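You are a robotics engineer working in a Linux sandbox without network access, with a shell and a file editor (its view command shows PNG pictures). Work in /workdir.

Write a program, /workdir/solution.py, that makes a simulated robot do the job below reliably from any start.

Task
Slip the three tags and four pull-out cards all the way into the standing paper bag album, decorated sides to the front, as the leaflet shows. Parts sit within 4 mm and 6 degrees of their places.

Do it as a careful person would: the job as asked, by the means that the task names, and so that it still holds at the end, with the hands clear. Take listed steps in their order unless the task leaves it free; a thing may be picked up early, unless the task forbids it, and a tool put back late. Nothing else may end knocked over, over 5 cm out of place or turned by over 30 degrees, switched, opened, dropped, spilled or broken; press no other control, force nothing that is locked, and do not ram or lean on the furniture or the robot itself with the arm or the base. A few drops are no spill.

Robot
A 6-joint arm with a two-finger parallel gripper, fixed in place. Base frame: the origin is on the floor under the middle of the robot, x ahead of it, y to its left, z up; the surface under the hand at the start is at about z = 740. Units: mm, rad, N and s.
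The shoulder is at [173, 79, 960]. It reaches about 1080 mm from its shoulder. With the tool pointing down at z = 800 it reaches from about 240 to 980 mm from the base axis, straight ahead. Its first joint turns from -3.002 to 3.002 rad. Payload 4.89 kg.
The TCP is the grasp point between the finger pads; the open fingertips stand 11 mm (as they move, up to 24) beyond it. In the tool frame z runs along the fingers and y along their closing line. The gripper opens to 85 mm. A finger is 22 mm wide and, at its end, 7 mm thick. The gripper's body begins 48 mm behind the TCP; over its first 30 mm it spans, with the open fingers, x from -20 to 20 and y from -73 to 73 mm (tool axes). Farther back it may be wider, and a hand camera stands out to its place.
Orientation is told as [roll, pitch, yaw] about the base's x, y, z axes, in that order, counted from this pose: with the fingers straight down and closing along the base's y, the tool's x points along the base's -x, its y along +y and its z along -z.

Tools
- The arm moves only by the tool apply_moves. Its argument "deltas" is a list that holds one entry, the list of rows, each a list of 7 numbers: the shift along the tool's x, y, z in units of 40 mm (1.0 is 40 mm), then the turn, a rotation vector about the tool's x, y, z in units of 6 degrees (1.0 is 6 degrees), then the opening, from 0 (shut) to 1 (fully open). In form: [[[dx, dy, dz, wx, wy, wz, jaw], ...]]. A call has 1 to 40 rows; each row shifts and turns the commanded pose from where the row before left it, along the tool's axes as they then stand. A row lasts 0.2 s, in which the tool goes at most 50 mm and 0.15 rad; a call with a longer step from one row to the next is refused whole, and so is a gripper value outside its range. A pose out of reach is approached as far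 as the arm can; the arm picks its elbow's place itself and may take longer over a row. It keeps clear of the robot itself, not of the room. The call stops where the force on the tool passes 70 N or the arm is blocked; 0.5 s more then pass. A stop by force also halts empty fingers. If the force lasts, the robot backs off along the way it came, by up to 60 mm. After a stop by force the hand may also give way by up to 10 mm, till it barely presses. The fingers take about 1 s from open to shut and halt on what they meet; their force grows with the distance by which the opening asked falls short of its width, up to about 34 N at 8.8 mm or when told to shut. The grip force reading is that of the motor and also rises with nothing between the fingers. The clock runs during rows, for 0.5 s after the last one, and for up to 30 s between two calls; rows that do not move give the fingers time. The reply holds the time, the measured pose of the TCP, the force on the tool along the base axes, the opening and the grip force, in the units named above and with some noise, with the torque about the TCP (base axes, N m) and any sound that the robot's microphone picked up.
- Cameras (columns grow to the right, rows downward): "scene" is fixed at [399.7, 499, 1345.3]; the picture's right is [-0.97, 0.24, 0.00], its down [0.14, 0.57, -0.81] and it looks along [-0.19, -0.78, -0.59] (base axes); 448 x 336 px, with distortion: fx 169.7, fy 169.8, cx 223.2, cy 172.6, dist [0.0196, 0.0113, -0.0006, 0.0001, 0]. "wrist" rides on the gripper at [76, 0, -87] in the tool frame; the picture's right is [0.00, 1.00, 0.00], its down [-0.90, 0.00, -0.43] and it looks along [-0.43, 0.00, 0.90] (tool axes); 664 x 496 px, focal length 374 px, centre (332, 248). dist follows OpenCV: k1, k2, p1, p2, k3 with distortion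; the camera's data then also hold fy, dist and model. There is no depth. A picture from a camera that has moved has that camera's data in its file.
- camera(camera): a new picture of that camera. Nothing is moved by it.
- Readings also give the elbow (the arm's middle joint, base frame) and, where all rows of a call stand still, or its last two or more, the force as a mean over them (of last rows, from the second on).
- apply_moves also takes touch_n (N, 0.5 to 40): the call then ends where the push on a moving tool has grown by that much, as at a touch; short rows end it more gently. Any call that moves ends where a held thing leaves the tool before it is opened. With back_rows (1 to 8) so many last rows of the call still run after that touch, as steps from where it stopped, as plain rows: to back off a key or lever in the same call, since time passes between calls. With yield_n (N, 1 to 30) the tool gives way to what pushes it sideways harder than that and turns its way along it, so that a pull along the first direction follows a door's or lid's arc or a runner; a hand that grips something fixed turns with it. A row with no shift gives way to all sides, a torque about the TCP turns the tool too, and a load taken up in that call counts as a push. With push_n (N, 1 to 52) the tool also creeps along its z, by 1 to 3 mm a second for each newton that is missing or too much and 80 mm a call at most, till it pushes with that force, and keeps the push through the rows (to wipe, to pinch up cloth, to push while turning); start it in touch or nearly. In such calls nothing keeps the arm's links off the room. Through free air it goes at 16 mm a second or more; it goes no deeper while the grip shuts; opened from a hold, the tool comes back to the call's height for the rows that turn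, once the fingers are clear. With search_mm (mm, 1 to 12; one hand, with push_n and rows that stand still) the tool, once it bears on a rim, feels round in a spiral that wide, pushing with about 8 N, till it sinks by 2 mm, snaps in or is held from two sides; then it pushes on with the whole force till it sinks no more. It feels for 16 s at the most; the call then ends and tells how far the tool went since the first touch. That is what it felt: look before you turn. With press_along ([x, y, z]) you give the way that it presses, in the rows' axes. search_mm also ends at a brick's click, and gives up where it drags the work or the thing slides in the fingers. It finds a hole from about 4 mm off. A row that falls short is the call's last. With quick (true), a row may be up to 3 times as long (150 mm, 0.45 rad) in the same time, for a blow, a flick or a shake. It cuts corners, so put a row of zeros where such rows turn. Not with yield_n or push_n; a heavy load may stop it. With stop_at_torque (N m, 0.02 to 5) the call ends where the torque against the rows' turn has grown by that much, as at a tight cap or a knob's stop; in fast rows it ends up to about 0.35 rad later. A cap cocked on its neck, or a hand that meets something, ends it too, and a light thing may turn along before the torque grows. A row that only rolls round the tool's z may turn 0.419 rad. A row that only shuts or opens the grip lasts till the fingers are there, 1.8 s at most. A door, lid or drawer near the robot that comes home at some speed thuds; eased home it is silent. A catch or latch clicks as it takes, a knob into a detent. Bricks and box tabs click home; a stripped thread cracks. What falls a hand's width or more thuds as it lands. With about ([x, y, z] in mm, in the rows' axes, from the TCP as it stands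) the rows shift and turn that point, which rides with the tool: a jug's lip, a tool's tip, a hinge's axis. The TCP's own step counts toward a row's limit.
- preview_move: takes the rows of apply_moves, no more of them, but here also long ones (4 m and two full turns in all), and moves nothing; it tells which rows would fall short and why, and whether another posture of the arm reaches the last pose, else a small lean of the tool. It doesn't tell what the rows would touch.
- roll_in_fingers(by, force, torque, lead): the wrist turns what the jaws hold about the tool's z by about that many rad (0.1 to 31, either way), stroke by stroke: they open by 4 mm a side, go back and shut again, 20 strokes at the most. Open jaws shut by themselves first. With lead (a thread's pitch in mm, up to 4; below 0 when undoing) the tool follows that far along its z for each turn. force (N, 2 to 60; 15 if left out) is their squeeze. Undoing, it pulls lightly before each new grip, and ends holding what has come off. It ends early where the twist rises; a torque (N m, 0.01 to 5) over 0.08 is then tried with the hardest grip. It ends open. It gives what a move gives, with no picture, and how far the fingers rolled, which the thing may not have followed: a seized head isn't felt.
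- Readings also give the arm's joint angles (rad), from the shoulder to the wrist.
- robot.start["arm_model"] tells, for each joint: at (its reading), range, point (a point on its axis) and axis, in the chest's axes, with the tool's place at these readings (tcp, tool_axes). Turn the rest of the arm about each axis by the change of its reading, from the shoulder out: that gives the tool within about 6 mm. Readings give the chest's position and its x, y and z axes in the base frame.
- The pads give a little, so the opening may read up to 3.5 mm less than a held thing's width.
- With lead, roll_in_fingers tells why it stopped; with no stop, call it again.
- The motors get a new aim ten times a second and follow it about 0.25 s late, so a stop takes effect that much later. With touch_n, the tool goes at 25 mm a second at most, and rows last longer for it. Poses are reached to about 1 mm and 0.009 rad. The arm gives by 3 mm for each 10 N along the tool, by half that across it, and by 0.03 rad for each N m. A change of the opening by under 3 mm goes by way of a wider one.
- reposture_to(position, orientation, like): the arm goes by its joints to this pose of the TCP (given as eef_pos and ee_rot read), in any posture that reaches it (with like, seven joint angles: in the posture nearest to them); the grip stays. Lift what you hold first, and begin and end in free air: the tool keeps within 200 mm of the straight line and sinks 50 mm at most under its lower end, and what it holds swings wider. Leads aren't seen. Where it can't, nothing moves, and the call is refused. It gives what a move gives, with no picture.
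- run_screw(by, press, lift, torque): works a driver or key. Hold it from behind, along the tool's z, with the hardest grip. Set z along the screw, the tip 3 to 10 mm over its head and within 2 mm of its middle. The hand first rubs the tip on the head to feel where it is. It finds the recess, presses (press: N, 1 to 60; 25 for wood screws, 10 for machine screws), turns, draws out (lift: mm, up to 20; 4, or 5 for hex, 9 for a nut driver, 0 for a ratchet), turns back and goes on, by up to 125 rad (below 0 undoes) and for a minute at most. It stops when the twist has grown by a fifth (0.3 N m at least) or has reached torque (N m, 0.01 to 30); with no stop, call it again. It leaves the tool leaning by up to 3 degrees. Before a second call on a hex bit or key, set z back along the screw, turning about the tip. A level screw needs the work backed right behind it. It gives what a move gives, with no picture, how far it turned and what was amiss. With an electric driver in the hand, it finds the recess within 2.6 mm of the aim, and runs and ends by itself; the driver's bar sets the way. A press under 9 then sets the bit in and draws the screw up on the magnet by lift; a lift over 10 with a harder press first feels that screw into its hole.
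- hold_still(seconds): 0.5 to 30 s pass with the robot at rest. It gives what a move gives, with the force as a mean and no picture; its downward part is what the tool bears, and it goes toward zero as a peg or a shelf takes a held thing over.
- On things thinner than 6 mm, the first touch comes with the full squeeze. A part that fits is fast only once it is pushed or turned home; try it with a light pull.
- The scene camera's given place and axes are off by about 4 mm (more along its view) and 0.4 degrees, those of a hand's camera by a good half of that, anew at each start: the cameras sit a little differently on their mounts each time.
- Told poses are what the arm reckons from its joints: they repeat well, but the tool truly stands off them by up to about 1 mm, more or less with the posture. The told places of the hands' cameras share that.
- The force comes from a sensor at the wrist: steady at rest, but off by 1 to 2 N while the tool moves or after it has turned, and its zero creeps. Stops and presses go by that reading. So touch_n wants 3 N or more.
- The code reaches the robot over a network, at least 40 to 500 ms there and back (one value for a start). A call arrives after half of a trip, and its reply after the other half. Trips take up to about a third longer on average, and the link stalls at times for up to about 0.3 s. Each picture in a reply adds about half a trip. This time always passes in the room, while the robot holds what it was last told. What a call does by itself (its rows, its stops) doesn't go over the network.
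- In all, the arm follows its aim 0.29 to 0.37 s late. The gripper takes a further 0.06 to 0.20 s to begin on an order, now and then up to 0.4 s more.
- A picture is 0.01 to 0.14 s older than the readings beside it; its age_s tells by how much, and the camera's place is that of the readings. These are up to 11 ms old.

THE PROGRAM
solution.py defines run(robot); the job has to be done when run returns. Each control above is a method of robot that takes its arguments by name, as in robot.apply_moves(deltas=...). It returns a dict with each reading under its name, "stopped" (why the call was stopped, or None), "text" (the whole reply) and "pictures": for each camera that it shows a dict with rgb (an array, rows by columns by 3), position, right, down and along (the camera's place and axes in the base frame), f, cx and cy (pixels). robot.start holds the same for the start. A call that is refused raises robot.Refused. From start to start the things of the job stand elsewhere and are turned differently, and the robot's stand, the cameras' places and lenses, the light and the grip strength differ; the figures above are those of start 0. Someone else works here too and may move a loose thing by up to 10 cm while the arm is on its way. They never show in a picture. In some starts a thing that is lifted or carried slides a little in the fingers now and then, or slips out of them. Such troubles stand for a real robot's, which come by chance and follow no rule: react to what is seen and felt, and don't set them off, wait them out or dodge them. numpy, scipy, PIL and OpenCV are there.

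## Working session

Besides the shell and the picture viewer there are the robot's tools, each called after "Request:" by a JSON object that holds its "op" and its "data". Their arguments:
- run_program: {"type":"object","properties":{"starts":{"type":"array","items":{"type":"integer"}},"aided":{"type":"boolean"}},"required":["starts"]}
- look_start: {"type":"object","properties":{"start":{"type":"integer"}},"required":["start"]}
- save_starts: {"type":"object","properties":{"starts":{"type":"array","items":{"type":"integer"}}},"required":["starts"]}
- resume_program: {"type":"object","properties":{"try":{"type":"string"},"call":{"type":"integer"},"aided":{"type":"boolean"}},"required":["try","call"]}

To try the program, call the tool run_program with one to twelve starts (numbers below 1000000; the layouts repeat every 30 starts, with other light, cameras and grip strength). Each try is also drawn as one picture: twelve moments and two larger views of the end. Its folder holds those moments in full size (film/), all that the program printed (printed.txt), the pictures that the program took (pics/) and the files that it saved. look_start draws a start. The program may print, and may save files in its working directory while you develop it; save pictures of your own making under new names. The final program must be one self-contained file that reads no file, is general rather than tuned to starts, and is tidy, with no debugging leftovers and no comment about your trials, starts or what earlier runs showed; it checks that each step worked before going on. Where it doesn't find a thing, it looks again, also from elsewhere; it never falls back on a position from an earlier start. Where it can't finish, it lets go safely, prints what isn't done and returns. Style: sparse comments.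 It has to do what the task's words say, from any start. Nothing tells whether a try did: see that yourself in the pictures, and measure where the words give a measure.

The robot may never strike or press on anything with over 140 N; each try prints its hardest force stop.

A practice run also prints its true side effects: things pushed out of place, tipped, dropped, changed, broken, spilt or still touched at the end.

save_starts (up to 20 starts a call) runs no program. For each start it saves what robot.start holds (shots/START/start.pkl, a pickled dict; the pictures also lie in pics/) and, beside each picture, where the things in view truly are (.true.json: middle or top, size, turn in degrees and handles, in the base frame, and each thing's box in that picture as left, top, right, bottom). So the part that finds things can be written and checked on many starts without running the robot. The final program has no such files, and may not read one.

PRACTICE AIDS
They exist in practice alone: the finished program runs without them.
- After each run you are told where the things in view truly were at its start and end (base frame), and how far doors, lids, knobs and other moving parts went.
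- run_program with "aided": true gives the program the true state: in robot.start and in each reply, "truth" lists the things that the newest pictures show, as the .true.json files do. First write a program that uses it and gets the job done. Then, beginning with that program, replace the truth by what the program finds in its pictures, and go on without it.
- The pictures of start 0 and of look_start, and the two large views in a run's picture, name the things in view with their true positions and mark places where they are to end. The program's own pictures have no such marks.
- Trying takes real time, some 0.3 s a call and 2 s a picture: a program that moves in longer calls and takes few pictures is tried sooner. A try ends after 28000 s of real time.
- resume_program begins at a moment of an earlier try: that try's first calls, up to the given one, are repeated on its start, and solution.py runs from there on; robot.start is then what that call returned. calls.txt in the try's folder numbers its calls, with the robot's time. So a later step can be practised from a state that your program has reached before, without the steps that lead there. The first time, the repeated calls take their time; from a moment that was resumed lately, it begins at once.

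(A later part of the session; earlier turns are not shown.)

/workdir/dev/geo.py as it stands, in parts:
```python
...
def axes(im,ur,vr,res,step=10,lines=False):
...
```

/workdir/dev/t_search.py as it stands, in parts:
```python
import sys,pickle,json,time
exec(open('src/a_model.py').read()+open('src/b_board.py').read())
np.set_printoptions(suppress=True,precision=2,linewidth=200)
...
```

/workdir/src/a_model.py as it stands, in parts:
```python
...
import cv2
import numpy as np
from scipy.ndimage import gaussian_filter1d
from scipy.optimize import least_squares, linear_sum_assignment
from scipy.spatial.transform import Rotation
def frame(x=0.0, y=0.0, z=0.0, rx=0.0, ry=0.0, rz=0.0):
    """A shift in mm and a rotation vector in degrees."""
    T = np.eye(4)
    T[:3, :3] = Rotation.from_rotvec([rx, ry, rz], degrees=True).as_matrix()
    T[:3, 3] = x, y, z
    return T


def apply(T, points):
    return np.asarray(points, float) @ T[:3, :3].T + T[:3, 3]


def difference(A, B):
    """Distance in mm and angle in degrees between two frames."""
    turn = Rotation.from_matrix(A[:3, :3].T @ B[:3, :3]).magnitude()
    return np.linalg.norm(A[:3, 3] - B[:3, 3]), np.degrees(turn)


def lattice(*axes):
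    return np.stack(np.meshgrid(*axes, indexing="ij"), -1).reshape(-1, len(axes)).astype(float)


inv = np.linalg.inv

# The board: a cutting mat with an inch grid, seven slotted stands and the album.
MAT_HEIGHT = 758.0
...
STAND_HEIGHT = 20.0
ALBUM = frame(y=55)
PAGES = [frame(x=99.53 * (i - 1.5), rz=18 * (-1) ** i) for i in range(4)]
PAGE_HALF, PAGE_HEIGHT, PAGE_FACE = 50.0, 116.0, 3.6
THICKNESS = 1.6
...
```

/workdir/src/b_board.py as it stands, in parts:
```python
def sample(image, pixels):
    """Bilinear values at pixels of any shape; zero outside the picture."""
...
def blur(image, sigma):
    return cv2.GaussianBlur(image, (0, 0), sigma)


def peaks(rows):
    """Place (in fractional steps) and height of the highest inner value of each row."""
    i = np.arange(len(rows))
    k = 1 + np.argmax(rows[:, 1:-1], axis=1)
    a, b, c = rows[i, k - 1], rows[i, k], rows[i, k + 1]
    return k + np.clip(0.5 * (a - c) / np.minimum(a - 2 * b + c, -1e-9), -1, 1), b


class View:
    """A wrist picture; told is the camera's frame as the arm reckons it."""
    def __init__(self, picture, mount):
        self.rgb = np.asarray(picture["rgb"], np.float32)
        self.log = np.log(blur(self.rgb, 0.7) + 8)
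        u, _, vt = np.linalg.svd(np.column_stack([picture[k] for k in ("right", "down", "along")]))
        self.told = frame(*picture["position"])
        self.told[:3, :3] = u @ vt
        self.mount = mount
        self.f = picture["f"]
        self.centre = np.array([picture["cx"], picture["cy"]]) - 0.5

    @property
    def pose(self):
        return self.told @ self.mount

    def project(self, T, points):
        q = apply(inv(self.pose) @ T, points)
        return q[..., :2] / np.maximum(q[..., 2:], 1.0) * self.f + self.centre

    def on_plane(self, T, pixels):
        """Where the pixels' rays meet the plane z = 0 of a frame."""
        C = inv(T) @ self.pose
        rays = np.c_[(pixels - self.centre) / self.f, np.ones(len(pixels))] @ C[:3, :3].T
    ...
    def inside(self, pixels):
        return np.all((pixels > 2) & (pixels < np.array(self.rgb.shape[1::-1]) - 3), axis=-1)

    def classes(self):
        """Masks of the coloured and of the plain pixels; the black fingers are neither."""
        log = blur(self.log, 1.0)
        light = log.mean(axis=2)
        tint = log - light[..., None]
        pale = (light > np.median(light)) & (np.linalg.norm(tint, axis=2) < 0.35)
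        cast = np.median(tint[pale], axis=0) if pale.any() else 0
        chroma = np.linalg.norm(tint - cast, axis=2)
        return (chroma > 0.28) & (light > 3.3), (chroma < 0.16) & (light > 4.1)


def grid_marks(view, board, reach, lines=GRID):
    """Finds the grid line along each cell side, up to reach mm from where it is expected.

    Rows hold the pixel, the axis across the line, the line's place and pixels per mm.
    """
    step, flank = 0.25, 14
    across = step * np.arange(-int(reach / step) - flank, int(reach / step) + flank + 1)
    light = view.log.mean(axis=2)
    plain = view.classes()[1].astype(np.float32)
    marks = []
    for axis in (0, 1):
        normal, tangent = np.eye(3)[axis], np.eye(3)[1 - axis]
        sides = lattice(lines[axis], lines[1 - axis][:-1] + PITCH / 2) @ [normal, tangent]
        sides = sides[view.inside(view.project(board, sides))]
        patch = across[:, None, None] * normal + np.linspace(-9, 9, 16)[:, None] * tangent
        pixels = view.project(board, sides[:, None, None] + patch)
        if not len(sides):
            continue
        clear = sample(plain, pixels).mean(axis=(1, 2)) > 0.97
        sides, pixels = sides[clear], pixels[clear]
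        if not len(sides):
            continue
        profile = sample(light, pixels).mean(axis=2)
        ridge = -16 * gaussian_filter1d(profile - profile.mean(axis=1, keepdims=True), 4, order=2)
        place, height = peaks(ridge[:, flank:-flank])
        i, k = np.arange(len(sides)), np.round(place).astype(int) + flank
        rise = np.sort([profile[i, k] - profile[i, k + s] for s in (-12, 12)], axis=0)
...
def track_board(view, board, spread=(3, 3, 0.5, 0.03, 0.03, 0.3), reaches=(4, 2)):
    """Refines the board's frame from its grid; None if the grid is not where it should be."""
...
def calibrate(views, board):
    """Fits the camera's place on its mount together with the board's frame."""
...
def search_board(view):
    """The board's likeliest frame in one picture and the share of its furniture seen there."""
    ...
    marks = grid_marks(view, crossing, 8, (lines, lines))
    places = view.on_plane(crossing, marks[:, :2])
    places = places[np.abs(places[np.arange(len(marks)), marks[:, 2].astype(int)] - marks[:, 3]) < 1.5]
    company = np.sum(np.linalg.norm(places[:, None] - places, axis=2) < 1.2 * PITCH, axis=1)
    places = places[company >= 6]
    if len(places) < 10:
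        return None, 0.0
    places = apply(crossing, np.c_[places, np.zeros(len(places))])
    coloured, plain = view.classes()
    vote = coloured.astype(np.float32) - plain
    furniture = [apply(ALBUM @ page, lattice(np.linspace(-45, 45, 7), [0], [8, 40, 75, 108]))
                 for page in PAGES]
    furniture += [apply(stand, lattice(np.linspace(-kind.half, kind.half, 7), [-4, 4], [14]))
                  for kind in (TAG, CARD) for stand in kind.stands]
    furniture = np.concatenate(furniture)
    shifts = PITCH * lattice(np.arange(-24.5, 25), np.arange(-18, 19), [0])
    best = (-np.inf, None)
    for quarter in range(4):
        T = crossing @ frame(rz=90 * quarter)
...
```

View /tmp/m.png

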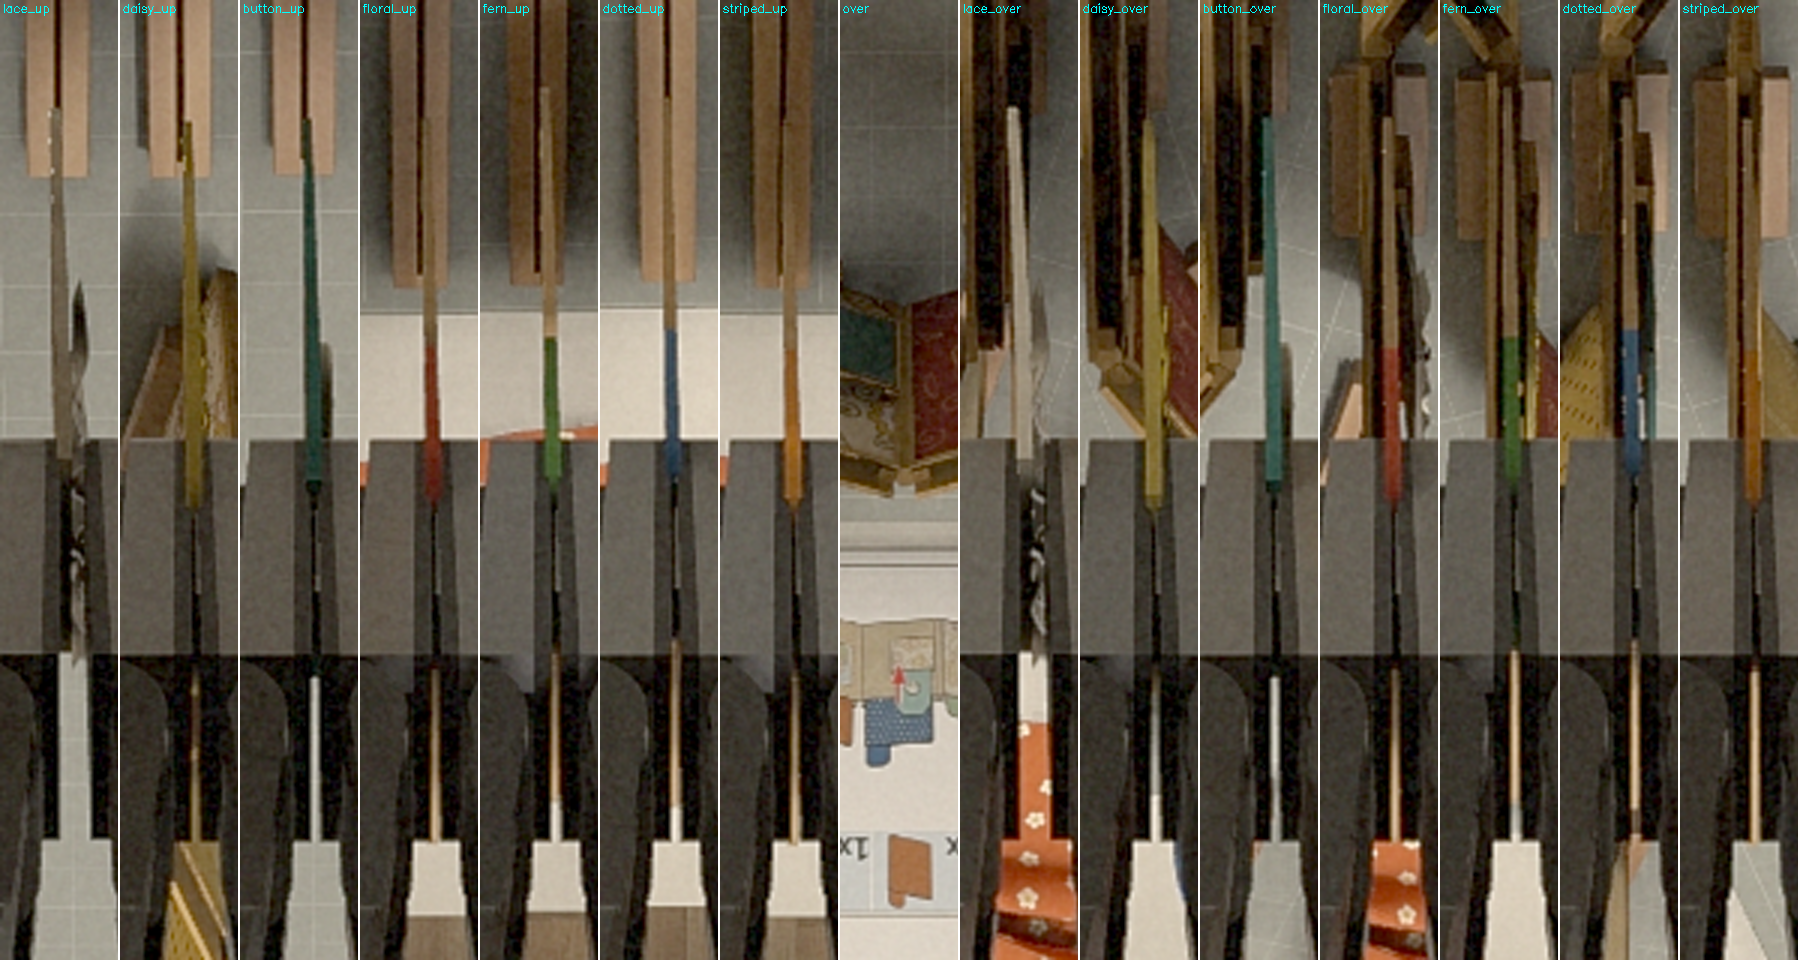

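```bash
cd /workdir && python3 - <<'E'
import re
s=open('src/a_model.py').read()
s=s.replace('''def difference(A, B):
    """Distance in mm and angle in degrees between two frames."""
    turn = Rotation.from_matrix(A[:3, :3].T @ B[:3, :3]).magnitude()
    return np.linalg.norm(A[:3, 3] - B[:3, 3]), np.degrees(turn)
''','''def between(A, B):
    """The shift and rotation vector that lead from A to B, in A's axes."""
    T = inv(A) @ B
    return np.r_[T[:3, 3], Rotation.from_matrix(T[:3, :3]).as_rotvec(degrees=True)]


def near(A, B, mm, degrees):
    return np.all(np.linalg.norm(between(A, B).reshape(2, 3), axis=1) < (mm, degrees))
''')
s=s.replace('inv = np.linalg.inv\n\n','').replace('import numpy as np\n','import numpy as np\nfrom numpy.linalg import inv\n')
s=s[:s.index('PAGE_HALF')]+'''BAG_RIMS = [(3.6, 116), (1.6, 116), (-1.6, 110), (-3.6, 110)]
THICKNESS = 1.6

# patch: a bit of the face in the part's own colour. mark: where the colour of its right
# edge changes, seen from the hand. slot: the floor of its place in a page. guide: the
# height of the wall behind that slot. berth: the gap kept while passing that wall's top.
Kind = namedtuple("Kind", "outline patch mark grip stands slot depth guide berth")
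TAG = Kind(
    outline=[(-23.2, 0), (-23.2, 90), (-13, 104), (13, 104), (23.2, 90), (23.2, 0)],
    patch=(0, 0, 96), mark=(12, 0, 104), grip=(0, 0, 88),
    stands=[frame(265, y) for y in (-95, -20, 55)],
    slot=frame(-19, -5.35, 32), depth=44, guide=78, berth=2.5)
CARD = Kind(
    outline=[(-43.3, 0), (-43.3, 104), (11, 104), (11, 121), (13.6, 127.2), (20, 130),
             (33.5, 130), (39.9, 127.2), (42.5, 121), (42.5, 104), (43.3, 102), (43.3, 0)],
    patch=(27, 0, 121), mark=(43, 0, 103), grip=(26.5, 0, 115),
    stands=[frame(-275, y) for y in (-105, -37, 31, 99)],
    slot=frame(z=4), depth=106, guide=112, berth=0.7)

# The leaflet's steps; tint is the logarithm of the colour, less its mean.
Part = namedtuple("Part", "name kind page tint")
PARTS = [
    Part("lace tag", TAG, 0, (0.06, 0.0, -0.06)),
    Part("daisy tag", TAG, 1, (0.45, 0.25, -0.7)),
    Part("button tag", TAG, 2, (-0.6, 0.3, 0.3)),
    Part("floral card", CARD, 0, (0.85, -0.35, -0.5)),
    Part("fern card", CARD, 1, (-0.1, 0.5, -0.4)),
    Part("dotted card", CARD, 2, (-0.55, 0.05, 0.5)),
    Part("striped card", CARD, 3, (0.8, 0.05, -0.85)),
]
'''
open('src/a_model.py','w').write(s)
E
cat > src/c_things.py <<'E'


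def pieces(corners, length=10.0):
    """Cuts a line through the corners into short straight pieces."""
    ends = [np.linspace(a, b, 2 + int(np.linalg.norm(b - a) / length))
            for a, b in zip(corners[:-1], corners[1:])]
    return np.concatenate([np.stack([e[:-1], e[1:]], axis=1) for e in ends])


def fit_edges(view, T, edges, reach):
    """Moves a frame by up to reach till its edges lie on the picture's.

    Returns the frame and the share of the edges that are seen there.
    """
    step, reach = 0.25, np.array(reach, float)
    ends = view.project(T, edges)
    shown = view.inside(ends).all(axis=1) & ~view.hidden(ends).any(axis=1)
    if shown.sum() < 5:
        return T, 0.0
    edges, ends = edges[shown], ends[shown]
    along = ends[:, 1] - ends[:, 0]
    normal = along[:, ::-1] * [1, -1] / np.linalg.norm(along, axis=1, keepdims=True)
    moves = np.diag(reach)[reach > 0]
    middle = edges.mean(axis=1)
    effect = np.array([np.sum(normal * (view.project(T @ frame(*m), middle)
                                        - view.project(T @ frame(*-m), middle)), axis=1) / 2
                       for m in moves])
    half = int((np.abs(effect).sum(axis=0).max() + 4) / step)
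    line = ends[:, :1] + np.linspace(0.1, 0.9, 12)[:, None] * along[:, None]
    across = step * np.arange(-half, half + 1)[:, None] * normal[:, None]
    profile = sample(view.rgb, line[:, None] + across[:, :, None]).mean(axis=2)
    slope = np.linalg.norm(gaussian_filter1d(profile, 0.7 / step, axis=1, order=1), axis=2) / step
    strength = slope / (maximum_filter1d(slope, int(5 / step), axis=1) + 2)

    def votes(changes):
        index = np.clip(np.rint(changes @ effect / step).astype(int) + half, 0, 2 * half)
        return strength[np.arange(len(edges)), index]

    counts = 2 * np.ceil(np.abs(effect).max(axis=1) / 0.8).astype(int) + 1
    tries = lattice(*[np.linspace(-1, 1, n) for n in counts])
    best = tries[np.argmax(votes(tries).mean(axis=1))]
    tries = best + lattice(*[np.linspace(-2, 2, 11) / (n - 1) for n in counts])
    best = tries[np.argmax(votes(tries).mean(axis=1))]
    return T @ frame(*best @ moves), np.mean(votes(best) > 0.5)


def fit_album(view, album):
    """The album's frame from the rims of its bags, seen from above."""
    edges = [pieces(apply(page, [(-42, y, z), (42, y, z)]), 15)
             for page in PAGES for y, z in BAG_RIMS]
    return fit_edges(view, album, np.concatenate(edges), (3, 2.5, 0, 0, 0, 0.7))


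def tint_gap(view, T, part):
    """How far the colour of a part standing at T is from what it should be."""
    patch = lattice(np.linspace(-7, 7, 8), [0], np.linspace(-3, 3, 4)) + part.kind.patch
    colour = np.median(sample(view.log, view.project(T, patch)), axis=0)
    tint, wanted = (np.r_[t, 0.3] for t in (colour - colour.mean() - view.cast, part.tint))
    return np.arccos(tint @ wanted / np.linalg.norm(tint) / np.linalg.norm(wanted))


def fit_part(view, holder, depth, part, reach):
    """The frame of a part that stands in a slot so deep; None if it is not there."""
    edges = pieces(np.insert(part.kind.outline, 1, 0, axis=1), 7)
    T, seen = fit_edges(view, holder, edges[edges[..., 2].min(axis=1) > depth + 2], reach)
    return T if seen > 0.55 and tint_gap(view, T, part) < 0.5 else None


def strip(view, image, start, end, rows, columns):
    """The picture along the line from start towards end, and the pixels it was taken at."""
    along = (end - start) / np.linalg.norm(end - start)
    pixels = start + rows[:, None, None] * along + columns[:, None] * along[::-1] * [1, -1]
    return sample(image, pixels), pixels


def find_corner(view, T, kind):
    """The pixel where the right edge of a held part ends, against the mat."""
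    step, flank = 0.25, 16
    corner = np.insert(kind.outline[-1], 1, 0)
    rows = np.arange(-45, 40, step)
    band, pixels = strip(view, view.rgb, *view.project(T, [corner, corner + [0, 0, 60]]),
                         rows, np.arange(-9, 9.1, step))
    band = gaussian_filter1d(band, 0.9 / step, axis=1)
    ground = (band[:, :-2 * flank] + band[:, 2 * flank:]) / 2
    ridge = (band[:, flank:-flank] - ground) / (ground.mean(axis=1, keepdims=True) + 8)
    ridge -= 0.6 * ridge.mean(axis=2, keepdims=True)
    column, contrast = peaks(np.linalg.norm(ridge[rows > 8].mean(axis=0), axis=1)[None])
    line = ridge[:, int(round(column[0]))]
    colour = line[rows > 8].mean(axis=0)
    level = line @ colour / (colour @ colour)
    rough = np.argmin(np.cumsum(np.clip(level, -0.3, 1.1) - 0.4))
    if contrast[0] < 0.04 or not 12 < rough < len(rows) - 60:
        return None
    row = peaks(gaussian_filter1d(level, 1.2 / step, order=1)[None, rough - 12:rough + 13])[0]
    return pixels[int(round(rough - 12 + row[0])), int(round(column[0])) + flank]


def find_mark(view, T, kind):
    """The pixel where a held card's tab begins, or a held tag's edge goes between the pads."""
    step = 0.25
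    start, end = view.project(T, np.add(kind.mark, [(0, 0, -15), (0, 0, 4)]))
    band, pixels = strip(view, view.rgb, start, end,
                         np.arange(-10, np.linalg.norm(end - start) + 10, step), np.linspace(-1, 1, 5))
    line = band.mean(axis=1)
    if kind is CARD:
        tint = np.log(line + 8) - np.log(line + 8).mean(axis=1, keepdims=True)
        change = np.linalg.norm(gaussian_filter1d(tint, 1.5 / step, axis=0, order=1), axis=1)
    else:
        change = -gaussian_filter1d(np.sqrt(line.max(axis=1)), 3 / step, order=1)
    return pixels[40 + np.argmax(change[40:-40]), 2]


def fit_held(view, T, kind):
    """The frame of a part that was gripped at T and may since have slid and swung."""
    corner = find_corner(view, T, kind)
    pivot = frame(*kind.grip) @ frame(z=7)
    spread = np.array([0.3, 1, 6, 0.1, 3 if kind is CARD else 0.7, 0])

    def moved(c):
        return T @ pivot @ frame(*c * spread) @ inv(pivot)

    def errors(c, mark):
        tip, top = view.project(moved(c), [np.insert(kind.outline[-1], 1, 0), kind.mark])
        return np.r_[c, [] if corner is None else (tip - corner) / (0.2, 0.5),
                     [] if mark is None else top[1] - mark[1]]

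    change = least_squares(errors, np.zeros(6), args=(None,)).x
    mark = find_mark(view, moved(change * [0, 1, 0, 1, 0, 0]), kind)
    return moved(least_squares(errors, change, args=(mark,)).x)
E
python3 - <<'E'
s=open('/workdir/src/b_board.py').read()
old=s[s.index('    def classes(self):'):s.index('def grid_marks')]
s=s.replace(old,'''    def hidden(self, pixels):
        return sample(self.fingers, pixels) > 0


''')
s=s.replace('''        self.centre = np.array([picture["cx"], picture["cy"]]) - 0.5
''','''        self.centre = np.array([picture["cx"], picture["cy"]]) - 0.5
        smooth = blur(self.log, 1.0)
        light = smooth.mean(axis=2)
        tint = smooth - light[..., None]
        pale = (light > np.median(light)) & (np.linalg.norm(tint, axis=2) < 0.35)
        self.cast = np.median(tint[pale], axis=0) if pale.any() else np.zeros(3)
        chroma = np.linalg.norm(tint - self.cast, axis=2)
        self.coloured = np.float32((chroma > 0.28) & (light > 3.3))
        self.plain = np.float32((chroma < 0.16) & (light > 4.1))
        black = np.float32((chroma < 0.2) & (light < 4.1))
        black[:int(picture["cy"])] = 0
        self.fingers = cv2.dilate(cv2.erode(black, np.ones((9, 9))), np.ones((15, 15)))
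''')
s=s.replace('    plain = view.classes()[1].astype(np.float32)\n','').replace('clear = sample(plain,','clear = sample(view.plain,')
s=s.replace('view.classes()[1].astype(np.float32)','view.plain')
s=s.replace('''    coloured, plain = view.classes()
    vote = coloured.astype(np.float32) - plain
''','''    vote = view.coloured - view.plain
''')
open('/workdir/src/b_board.py','w').write(s)
s=open('/workdir/src/a_model.py').read()
s=s.replace('import gaussian_filter1d','import gaussian_filter1d, maximum_filter1d')
open('/workdir/src/a_model.py','w').write(s)
E
cat > src/d_arm.py <<'E'


class Trouble(Exception):
    """The job cannot go on."""


class Arm:
    """Straight moves of the tool; pose is where the tool is taken to be."""

    def __init__(self, robot):
        self.robot, self.reading = robot, robot.start
        self.pose = self.measured()
        self.opening = min(robot.start["opening"], WIDEST)
        self.mount = np.eye(4)
        self.lens, self.looks = np.eye(4), 0

    def measured(self):
        T = frame(*self.reading["eef_pos"])
        T[:3, :3] = Rotation.from_euler("xyz", self.reading["ee_rot"]).as_matrix()
        return T @ frame(ry=180)

    def look(self):
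        """Takes a picture, whose camera frame also tells the tool's pose best."""
        view = View(self.robot.camera(camera="wrist")["pictures"]["wrist"], self.mount)
        self.looks += 1
        self.lens = self.lens @ frame(*between(self.measured() @ self.lens, view.told) / self.looks)
        self.pose = view.told @ inv(self.lens)
        return view

    def send(self, steps, **options):
        """Runs the rows; False if they were stopped."""
        rows = [[*map(float, s / [40, 40, 40, 6, 6, 6]), self.opening / WIDEST] for s in steps]
        for first in range(0, len(rows), 40):
            self.reading = self.robot.apply_moves(deltas=[rows[first:first + 40]], **options)
            if self.reading["stopped"]:
                self.pose[:3, 3] = self.reading["eef_pos"]
                return False
        return True

    def move(self, *legs, **options):
        """Goes through legs of (pose, mm per row); False if it did not get to the end."""
        path = [self.pose]
        for goal, stride in legs:
            start, way = path[-1], between(path[-1], goal)
            count = int(max(np.linalg.norm(way[:3]) / stride, np.linalg.norm(way[3:]) / 7.5)) + 1
            path += [start @ frame(*way * (i + 1) / count) for i in range(count)]
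        self.pose = path[-1].copy()
        done = self.send([between(a, b) for a, b in zip(path, path[1:] + path[-1:])], **options)
        if not near(self.measured(), self.pose, 6, 2):
            self.pose = self.measured()
            return False
        return done

    def travel(self, *goals):
        if not self.move(*[(goal, 40) for goal in goals]):
            raise Trouble("the arm did not get where it was sent")

    def set_opening(self, opening):
        self.opening = opening
        self.send(np.zeros((2, 6)))

    @property
    def holding(self):
        return self.opening == 0 and 0.7 < self.reading["opening"] < 6
E
cat > src/e_job.py <<'E'


def hand(x, y, z, turn=0.0, tip=0.0, lean=0.0):
    """A tool pose with the fingers down and, unless turned, the camera on the right."""
    return frame(x, y, z, tip, lean) @ frame(rz=turn) @ frame(rx=180)


WIDEST, AROUND_PART, JUST_FREE = 85.0, 32.0, 10.0
FINGERTIP = 24.0
CRUISE = 220.0
CARRY = 156.0
OVERVIEW = hand(0, -85, 350, -90)
OVER_ALBUM = hand(0, 100, 300, -90, -12)
CALIBRATION = [hand(0, -140, 260, -90, 20), hand(0, -40, 230, -90, -25), hand(20, -70, 230, -170),
               hand(-120, -70, 230, -45), hand(60, -70, 230, 0, 0, -20), hand(40, -70, 230, 0, 0, 20)]
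LOOKOUTS = [frame(x, y, MAT_HEIGHT, rz=-90) @ hand(0, 0, 400, -90)
            for x, y in [(560, 0), (560, -250), (560, 250), (400, 0), (720, 0)]]


class Job:
    def __init__(self, robot):
        self.arm = Arm(robot)
        self.board = None
        self.album = ALBUM
        self.stands = {}

    def find_board(self):
        """Looks round till two pictures agree on where the board is."""
        arm = self.arm
        for lookout in [None] + LOOKOUTS:
            if lookout is not None:
                arm.move((lookout, 40))
            guess = search_board(arm.look())[0]
            for _ in range(3):
                if guess is None or guess[0, 1] < 0.5 or not arm.move((guess @ OVERVIEW, 40)):
                    break
                view = arm.look()
                found, score = search_board(view)
                if found is not None and score > 0.4 and near(found, guess, 15, 3):
                    self.board = track_board(view, found, (5, 5, 5, 0.3, 0.3, 1), (6, 3))
                    if self.board is not None:
                        return view
                guess = found
        raise Trouble("the board was not found")

    def calibrate_camera(self):
        for _ in range(3):
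            views = [self.find_board()]
            for pose in CALIBRATION:
                self.arm.move((self.board @ pose, 40))
                views.append(self.arm.look())
            result = calibrate(views, self.board)
            if result is not None:
                self.board, self.arm.mount = result
                return
        raise Trouble("the camera's pictures of the board do not agree")

    def look(self):
        """A picture in which the board has been followed; None if it has left its place."""
        view = self.arm.look()
        board = track_board(view, self.board)
        if board is None:
            return None
        self.board = board
        return view

    def look_from(self, pose):
        """A picture from a pose over the board, wherever the board has got to."""
        for _ in range(3):
            self.arm.travel(self.board @ pose)
            view = self.look()
            if view is not None:
                return view
            self.rise(350)
            self.find_board()
        raise Trouble("the board's grid cannot be followed")

    def rise(self, height, stride=20):
        gain = MAT_HEIGHT + height - self.arm.pose[2, 3]
        if gain > 0:
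            self.arm.move((frame(z=gain) @ self.arm.pose, stride))

    def slot(self, part):
        return self.album @ PAGES[part.page] @ part.kind.slot

    def measure_album(self):
        for shift in (0, -20, 20):
            view = self.look_from(frame(shift, shift / 2) @ OVER_ALBUM)
            album, seen = fit_album(view, self.board @ ALBUM)
            if seen > 0.4:
                self.album = inv(self.board) @ album
                return
            self.find_board()
        raise Trouble("the album does not stand in its feet")

    def face(self, holder, kind, shift=0):
        return self.look_from(holder @ hand(kind.grip[0] - 20 + shift, -110, CRUISE - holder[2, 3], tip=20))

    def sort_parts(self, kind):
        """Tells by their colours which part is in which stand."""
        parts = [part for part in PARTS if part.kind is kind]
        middle = np.mean(kind.stands, axis=0)
        view = self.look_from(middle @ hand(-20, -130, 330, tip=22))
        gaps = [[tint_gap(view, self.board @ stand, part) for stand in kind.stands] for part in parts]
        for part, index in zip(parts, linear_sum_assignment(gaps)[1]):
            self.stands[part.name] = index

    def find_in_stand(self, part):
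        """The part's frame on the board, if it stands in a stand."""
        kind = part.kind
        if part.name not in self.stands:
            self.sort_parts(kind)
        own = kind.stands[self.stands[part.name]]
        for stand, shift in [(own, 0), (own, 40)] + [(stand, -30) for stand in kind.stands]:
            view = self.face(stand, kind, shift)
            found = fit_part(view, self.board @ stand, STAND_HEIGHT, part, (3, 0.8, 0, 6, 0, 0))
            if found is not None:
                return stand @ frame(between(self.board @ stand, found)[0])
        return None

    def find_in_album(self, part):
        """How the part stands off its place in the album, if it is seen there."""
        slot = self.slot(part)
        for shift in (0, 40, -30):
            view = self.face(slot, part.kind, shift)
            found = fit_part(view, self.board @ slot, part.kind.depth, part, (3, 0, 8, 0, 0, 0))
            if found is not None:
                return between(self.board @ slot, found)
        return None

    def take(self, part, place):
        """Draws the part out of its slot; gives its frame in the tool, or None if it is not held."""
        arm = self.arm
        x, _, z = part.kind.grip
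        grip = place @ hand(x, 0, z + FINGERTIP)
        arm.opening = AROUND_PART
        arm.travel(self.board @ frame(z=65) @ grip)
        if self.look() is None:
            return None
        if not arm.move((self.board @ grip, 5), touch_n=5):
            return None
        arm.set_opening(0)
        self.look()
        if not arm.holding:
            return None
        off = between(self.board @ grip, arm.pose)
        trimming = max(0.0, arm.reading["opening"] - THICKNESS)
        held = frame(-off[0], -trimming / 2, -off[2], ry=-off[4]) @ inv(grip) @ place
        arm.move((frame(z=30) @ arm.pose, 10), (frame(z=CARRY - place[2, 3]) @ arm.pose, 30))
        return held if arm.holding else None

    def insert(self, part, gripped):
        """Lowers the held part to the floor of its slot; False if it does not get there."""
        arm, kind = self.arm, part.kind
        slot = self.slot(part)
        top = CARRY - slot[2, 3]
        held = gripped

        def at(x, y, z):
            return self.board @ slot @ frame(x, y, z) @ inv(held)

        for dx, dy in [(0, 0.5), (0, 1.0), (1.3, 0.8), (-1.3, 0.8), (0, 1.8), (2.6, 1.0), (-2.6, 1.0)]:
            view = self.look_from(slot @ frame(0, -30, top) @ inv(held))
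            if not arm.holding:
                return False
            held = inv(arm.pose) @ fit_held(view, arm.pose @ gripped, kind)
            arm.move((at(dx, -kind.berth, top), 15), (at(dx, -kind.berth, top - 10), 5))
            if self.look() is None:
                continue
            clear = arm.move((at(dx, -kind.berth, kind.guide + 9), 3), touch_n=3)
            if clear and self.look() is not None and arm.holding:
                clear = arm.move((at(dx, -kind.berth, kind.guide - 1), 1.5),
                                 (at(dx, dy, max(kind.depth + 2, kind.guide - 24)), 1.5),
                                 (at(dx, dy, kind.depth - 8), 1.2), touch_n=3)
                if clear:
                    self.look()
                    arm.move((at(dx / 2, 0, kind.depth - 20), 3), (at(0, 0, 10), 5),
                             (at(0, 0, -5), 1), touch_n=3.5)
                    if between(self.board @ slot, arm.pose @ held)[2] < 14:
                        return True
            if not arm.holding:
                return False
            self.rise(at(0, 0, top)[2, 3] - MAT_HEIGHT, 8)
        return False

    def let_go(self):
        if self.arm.opening == 0:
            self.arm.set_opening(JUST_FREE)
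        self.rise(CRUISE, 15)
        self.arm.opening = WIDEST

    def place(self, part):
        for _ in range(5):
            self.measure_album()
            stand = self.find_in_stand(part)
            if stand is None:
                raise Trouble(f"the {part.name} is in no stand")
            held = self.take(part, stand)
            if held is not None and not self.insert(part, held) and self.arm.holding:
                raise Trouble(f"the {part.name} does not go in")
            self.let_go()
            if held is not None:
                off = self.find_in_album(part)
                if off is not None and off[2] < 3:
                    return
        raise Trouble(f"the {part.name} cannot be held")


def run(robot):
    job = Job(robot)
    left = list(PARTS)
    try:
        job.calibrate_camera()
        while left:
            job.place(left[0])
            left.pop(0)
        print("All tags and cards are in the album.")
    except (Trouble, robot.Refused) as trouble:
        print(f"Stopped: {trouble}. Not in the album: {', '.join(part.name for part in left)}.")
    job.rise(350)
E
cat > dev/logger.py <<'E'


# ---- development logging ----
import pickle, time as _time, traceback
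np.set_printoptions(suppress=True, precision=2, linewidth=200)
_L = dict(n=0, truth=None, t=0, f=None)
def _log(*a):
    if _L['f'] is None: _L['f'] = open('log.txt', 'w')
    print(f"{_L['t']:6.1f} #{_L['n']-1}", *a, file=_L['f'], flush=True)
def _short(x):
    if isinstance(x, np.ndarray) and x.shape == (4, 4): return between(np.eye(4), x)
    if isinstance(x, View): return 'view'
    if isinstance(x, Part): return x.name
    if isinstance(x, Kind): return 'TAG' if x is TAG else 'CARD'
    if isinstance(x, tuple): return [_short(y) for y in x]
    if isinstance(x, (float, np.floating)): return round(float(x), 3)
    return x
_CALLS = []
def _keep(x):
    if isinstance(x, View): return ('view', x.n, x.mount)
    if isinstance(x, Part): return ('part', x.name)
    if isinstance(x, Kind): return ('kind', _short(x))
    if isinstance(x, list): return [_keep(y) for y in x]
    return x
def _wrap(name, show):
    f = globals()[name]
    def g(*a, **k):
        r = f(*a, **k)
        _CALLS.append((name, [_keep(x) for x in a], r))
        if show: _log(name, show(a, r))
        return r
    globals()[name] = g
_wrap('search_board', lambda a, r: _short(r))
_wrap('track_board', lambda a, r: None if r is None else between(a[1], r))
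_wrap('calibrate', lambda a, r: _short(r))
_wrap('fit_edges', lambda a, r: (between(a[1], r[0]), round(r[1], 2)))
_wrap('fit_album', None)
_wrap('fit_part', lambda a, r: (a[3].name, None if r is None else round(_tint_gap(a[0], r, a[3]), 2)))
_tint_gap = tint_gap
_wrap('tint_gap', None)
_wrap('find_corner', lambda a, r: r)
_wrap('find_mark', lambda a, r: r)
_wrap('fit_held', lambda a, r: between(a[1], r))
def _method(cls, name):
    f = getattr(cls, name)
    def g(self, *a, **k):
        _log('>>', name, *[_short(x) for x in a if isinstance(x, (Part, Kind))])
        r = f(self, *a, **k)
        _log('<<', name, _short(r))
        return r
    setattr(cls, name, g)
for _n in ('find_board', 'find_in_stand', 'find_in_album', 'take', 'insert', 'place'):
    _method(Job, _n)
_look = Arm.look
def _look2(self):
    before = self.pose.copy()
    v = _look(self); v.n = _L['n'] - 1
    _CALLS.append(('look', [v.n], (self.pose.copy(), before)))
    _log('look off', between(before, self.pose))
    return v
Arm.look = _look2
class _Robot:
    def __init__(s, r): s.r = r; s.start = r.start; s.Refused = r.Refused; s.last = r.start
    def __getattr__(s, n): return getattr(s.r, n)
    def camera(s, camera):
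        r = s.r.camera(camera=camera)
        d = {k: v for k, v in s.last.items() if k != 'pictures'}
        d['truth'] = r.get('truth'); d['pictures'] = r['pictures']
        pickle.dump(d, open(f"v{_L['n']:03d}.pkl", 'wb')); _L['n'] += 1
        return r
    def apply_moves(s, deltas, **k):
        was = s.last['opening']
        r = s.last = s.r.apply_moves(deltas=deltas, **k); _L['t'] = r['time']
        extra = [l for l in r['text'].split('\n') if l.split(':')[0] not in ('time', 'eef_pos', 'ee_rot', 'force', 'mean force', 'wrist_torque', 'opening', 'grip_force', 'joint angles', 'elbow', 'chest position', 'chest axes', "joints allow a turn about the tool's z of")]
        _log('move', len(deltas[0]), k, r['eef_pos'], 'F', r['force'], 'T', r['wrist_torque'], 'open', r['opening'], [e[:70] for e in extra], 'SLIPPED' if 0.7 < was < 6 and r['opening'] <= 0.7 else '')
        return r
_run = run
def run(robot):
    try:
        _run(_Robot(robot))
    except Exception:
        print(traceback.format_exc()[-600:])
    pickle.dump(_CALLS, open('fcalls.pkl', 'wb'))
E
cat > dev/build.sh <<'E'
#!/bin/sh
cd /workdir
cat src/a_model.py src/b_board.py src/c_things.py src/d_arm.py src/e_job.py > dev/clean.py
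if [ "$1" = final ]; then cp dev/clean.py solution.py; else cat dev/clean.py dev/logger.py > solution.py; fi
python3 -c "import ast;exec(open('solution.py').read())" && wc -l dev/clean.py
E
chmod +x dev/build.sh; dev/build.sh; df -h /workdir | tail -1; du -sh runs; nproc
```

```text
696 dev/clean.py
/dev/vda        252G  2.7G   79G   4% /
1.3G	runs
2
```

Request:
{"op": "run_program", "data": {"starts": [4,18], "aided": true}}

```text
start 4: the program ran to its end; ended at 0 s after 1 calls; force stops 0; side effects: none; picture: runs/009_start4/film.png
truly, at the start (base frame, mm): floral pull-out middle [761.0, 155.0, 823.0], turned -90.0 degrees; fern pull-out middle [625.0, 155.0, 823.0], turned -90.0 degrees; dotted pull-out middle [829.0, 155.0, 823.0], turned -90.0 degrees; striped pull-out middle [693.0, 155.0, 823.0], turned -90.0 degrees; lace bookmark middle [633.0, -385.0, 810.0], turned -90.0 degrees; daisy bookmark middle [784.0, -385.0, 810.0], turned -90.0 degrees; button bookmark middle [709.0, -385.0, 810.0], turned -90.0 degrees
truly, at the end (base frame, mm): floral pull-out middle [761.0, 155.0, 823.0], turned -90.0 degrees; fern pull-out middle [625.0, 155.0, 823.0], turned -90.0 degrees; dotted pull-out middle [829.0, 155.0, 823.0], turned -90.0 degrees; striped pull-out middle [693.0, 155.0, 823.0], turned -90.0 degrees; lace bookmark middle [633.0, -385.0, 810.0], turned -90.0 degrees; daisy bookmark middle [784.0, -385.0, 810.0], turned -90.0 degrees; button bookmark middle [709.0, -385.0, 810.0], turned -90.0 degrees
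on.py", line 524, in calibrate_camera
    views = [self.find_board()]
             ~~~~~~~~~~~~~~~^^
  File "solution.py", line 744, in g
    r = f(self, *a, **k)
  File "solution.py", line 509, in find_board
    guess = search_board(arm.look())[0]
            ~~~~~~~~~~~~^^^^^^^^^^^^
  File "solution.py", line 724, in g
    r = f(*a, **k)
  File "solution.py", line 270, in search_board
    furniture += [apply(stand, lattice(np.linspace(-kind.half, kind.half, 7), [-4, 4], [14]))
                                                    ^^^^^^^^^
AttributeError: 'Kind' object has no attribute 'half'

start 18: the program ran to its end; ended at 0 s after 1 calls; force stops 0; side effects: none; picture: runs/009_start18/film.png
truly, at the start (base frame, mm): floral pull-out middle [661.0, 105.0, 823.0], turned -90.0 degrees; fern pull-out middle [525.0, 105.0, 823.0], turned -90.0 degrees; dotted pull-out middle [729.0, 105.0, 823.0], turned -90.0 degrees; striped pull-out middle [593.0, 105.0, 823.0], turned -90.0 degrees; lace bookmark middle [533.0, -435.0, 810.0], turned -90.0 degrees; daisy bookmark middle [683.0, -435.0, 810.0], turned -90.0 degrees; button bookmark middle [609.0, -435.0, 810.0], turned -90.0 degrees; cloth middle [624.0, 333.0, 746.0], its own corners [[486.0, 435.0, 743.0], [485.0, 228.0, 745.0], [775.0, 253.0, 741.0], [762.0, 391.0, 741.0]], 59% lying open
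truly, at the end (base frame, mm): floral pull-out middle [661.0, 105.0, 823.0], turned -90.0 degrees; fern pull-out middle [525.0, 105.0, 823.0], turned -90.0 degrees; dotted pull-out middle [729.0, 105.0, 823.0], turned -90.0 degrees; striped pull-out middle [593.0, 105.0, 823.0], turned -90.0 degrees; lace bookmark middle [533.0, -435.0, 810.0], turned -90.0 degrees; daisy bookmark middle [683.0, -435.0, 810.0], turned -90.0 degrees; button bookmark middle [609.0, -435.0, 810.0], turned -90.0 degrees; cloth middle [624.0, 333.0, 746.0], its own corners [[486.0, 435.0, 743.0], [485.0, 228.0, 745.0], [775.0, 253.0, 741.0], [762.0, 391.0, 741.0]], 59% lying open
on.py", line 524, in calibrate_camera
    views = [self.find_board()]
             ~~~~~~~~~~~~~~~^^
  File "solution.py", line 744, in g
    r = f(self, *a, **k)
  File "solution.py", line 509, in find_board
    guess = search_board(arm.look())[0]
            ~~~~~~~~~~~~^^^^^^^^^^^^
  File "solution.py", line 724, in g
    r = f(*a, **k)
  File "solution.py", line 270, in search_board
    furniture += [apply(stand, lattice(np.linspace(-kind.half, kind.half, 7), [-4, 4], [14]))
                                                    ^^^^^^^^^
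AttributeError: 'Kind' object has no attribute 'half'
```

```bash
cd /workdir && sed -i 's/np.linspace(-kind.half, kind.half, 7)/kind.outline[0][0] * np.linspace(-1, 1, 7)/' src/b_board.py && dev/build.sh && python3 -m pyflakes dev/clean.py 2>&1 | head
```

```text
696 dev/clean.py
python3.13: No module named pyflakes
```

Request:
{"op": "run_program", "data": {"starts": [18], "aided": true}}

```text
start 18: the program ran to its end; ended at 334 s after 193 calls; force stops 0; side effects: none; picture: runs/010_start18/film.png
truly, at the start (base frame, mm): floral pull-out middle [661.0, 105.0, 823.0], turned -90.0 degrees; fern pull-out middle [525.0, 105.0, 823.0], turned -90.0 degrees; dotted pull-out middle [729.0, 105.0, 823.0], turned -90.0 degrees; striped pull-out middle [593.0, 105.0, 823.0], turned -90.0 degrees; lace bookmark middle [533.0, -435.0, 810.0], turned -90.0 degrees; daisy bookmark middle [683.0, -435.0, 810.0], turned -90.0 degrees; button bookmark middle [609.0, -435.0, 810.0], turned -90.0 degrees; cloth middle [624.0, 333.0, 746.0], its own corners [[486.0, 435.0, 743.0], [485.0, 228.0, 745.0], [775.0, 253.0, 741.0], [762.0, 391.0, 741.0]], 59% lying open
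truly, at the end (base frame, mm): floral pull-out middle [685.0, -23.0, 827.0], turned -72.0 degrees; dotted pull-out middle [804.0, 101.0, 757.0], turned -90.0 degrees; striped pull-out middle [593.0, 105.0, 823.0], turned -90.0 degrees; lace bookmark middle [672.0, -6.0, 842.0], turned -72.0 degrees; daisy bookmark middle [684.0, -102.0, 842.0], turned -108.0 degrees; button bookmark middle [673.0, -205.0, 842.0], turned -72.0 degrees; cloth middle [624.0, 333.0, 746.0], its own corners [[486.0, 435.0, 743.0], [485.0, 228.0, 745.0], [775.0, 253.0, 741.0], [762.0, 391.0, 741.0]], 59% lying open; zigzag bag album middle [683.0, -171.0, 816.0], turned -90.0 degrees
Stopped: the dotted card is in no stand. Not in the album: dotted card, striped card.
```

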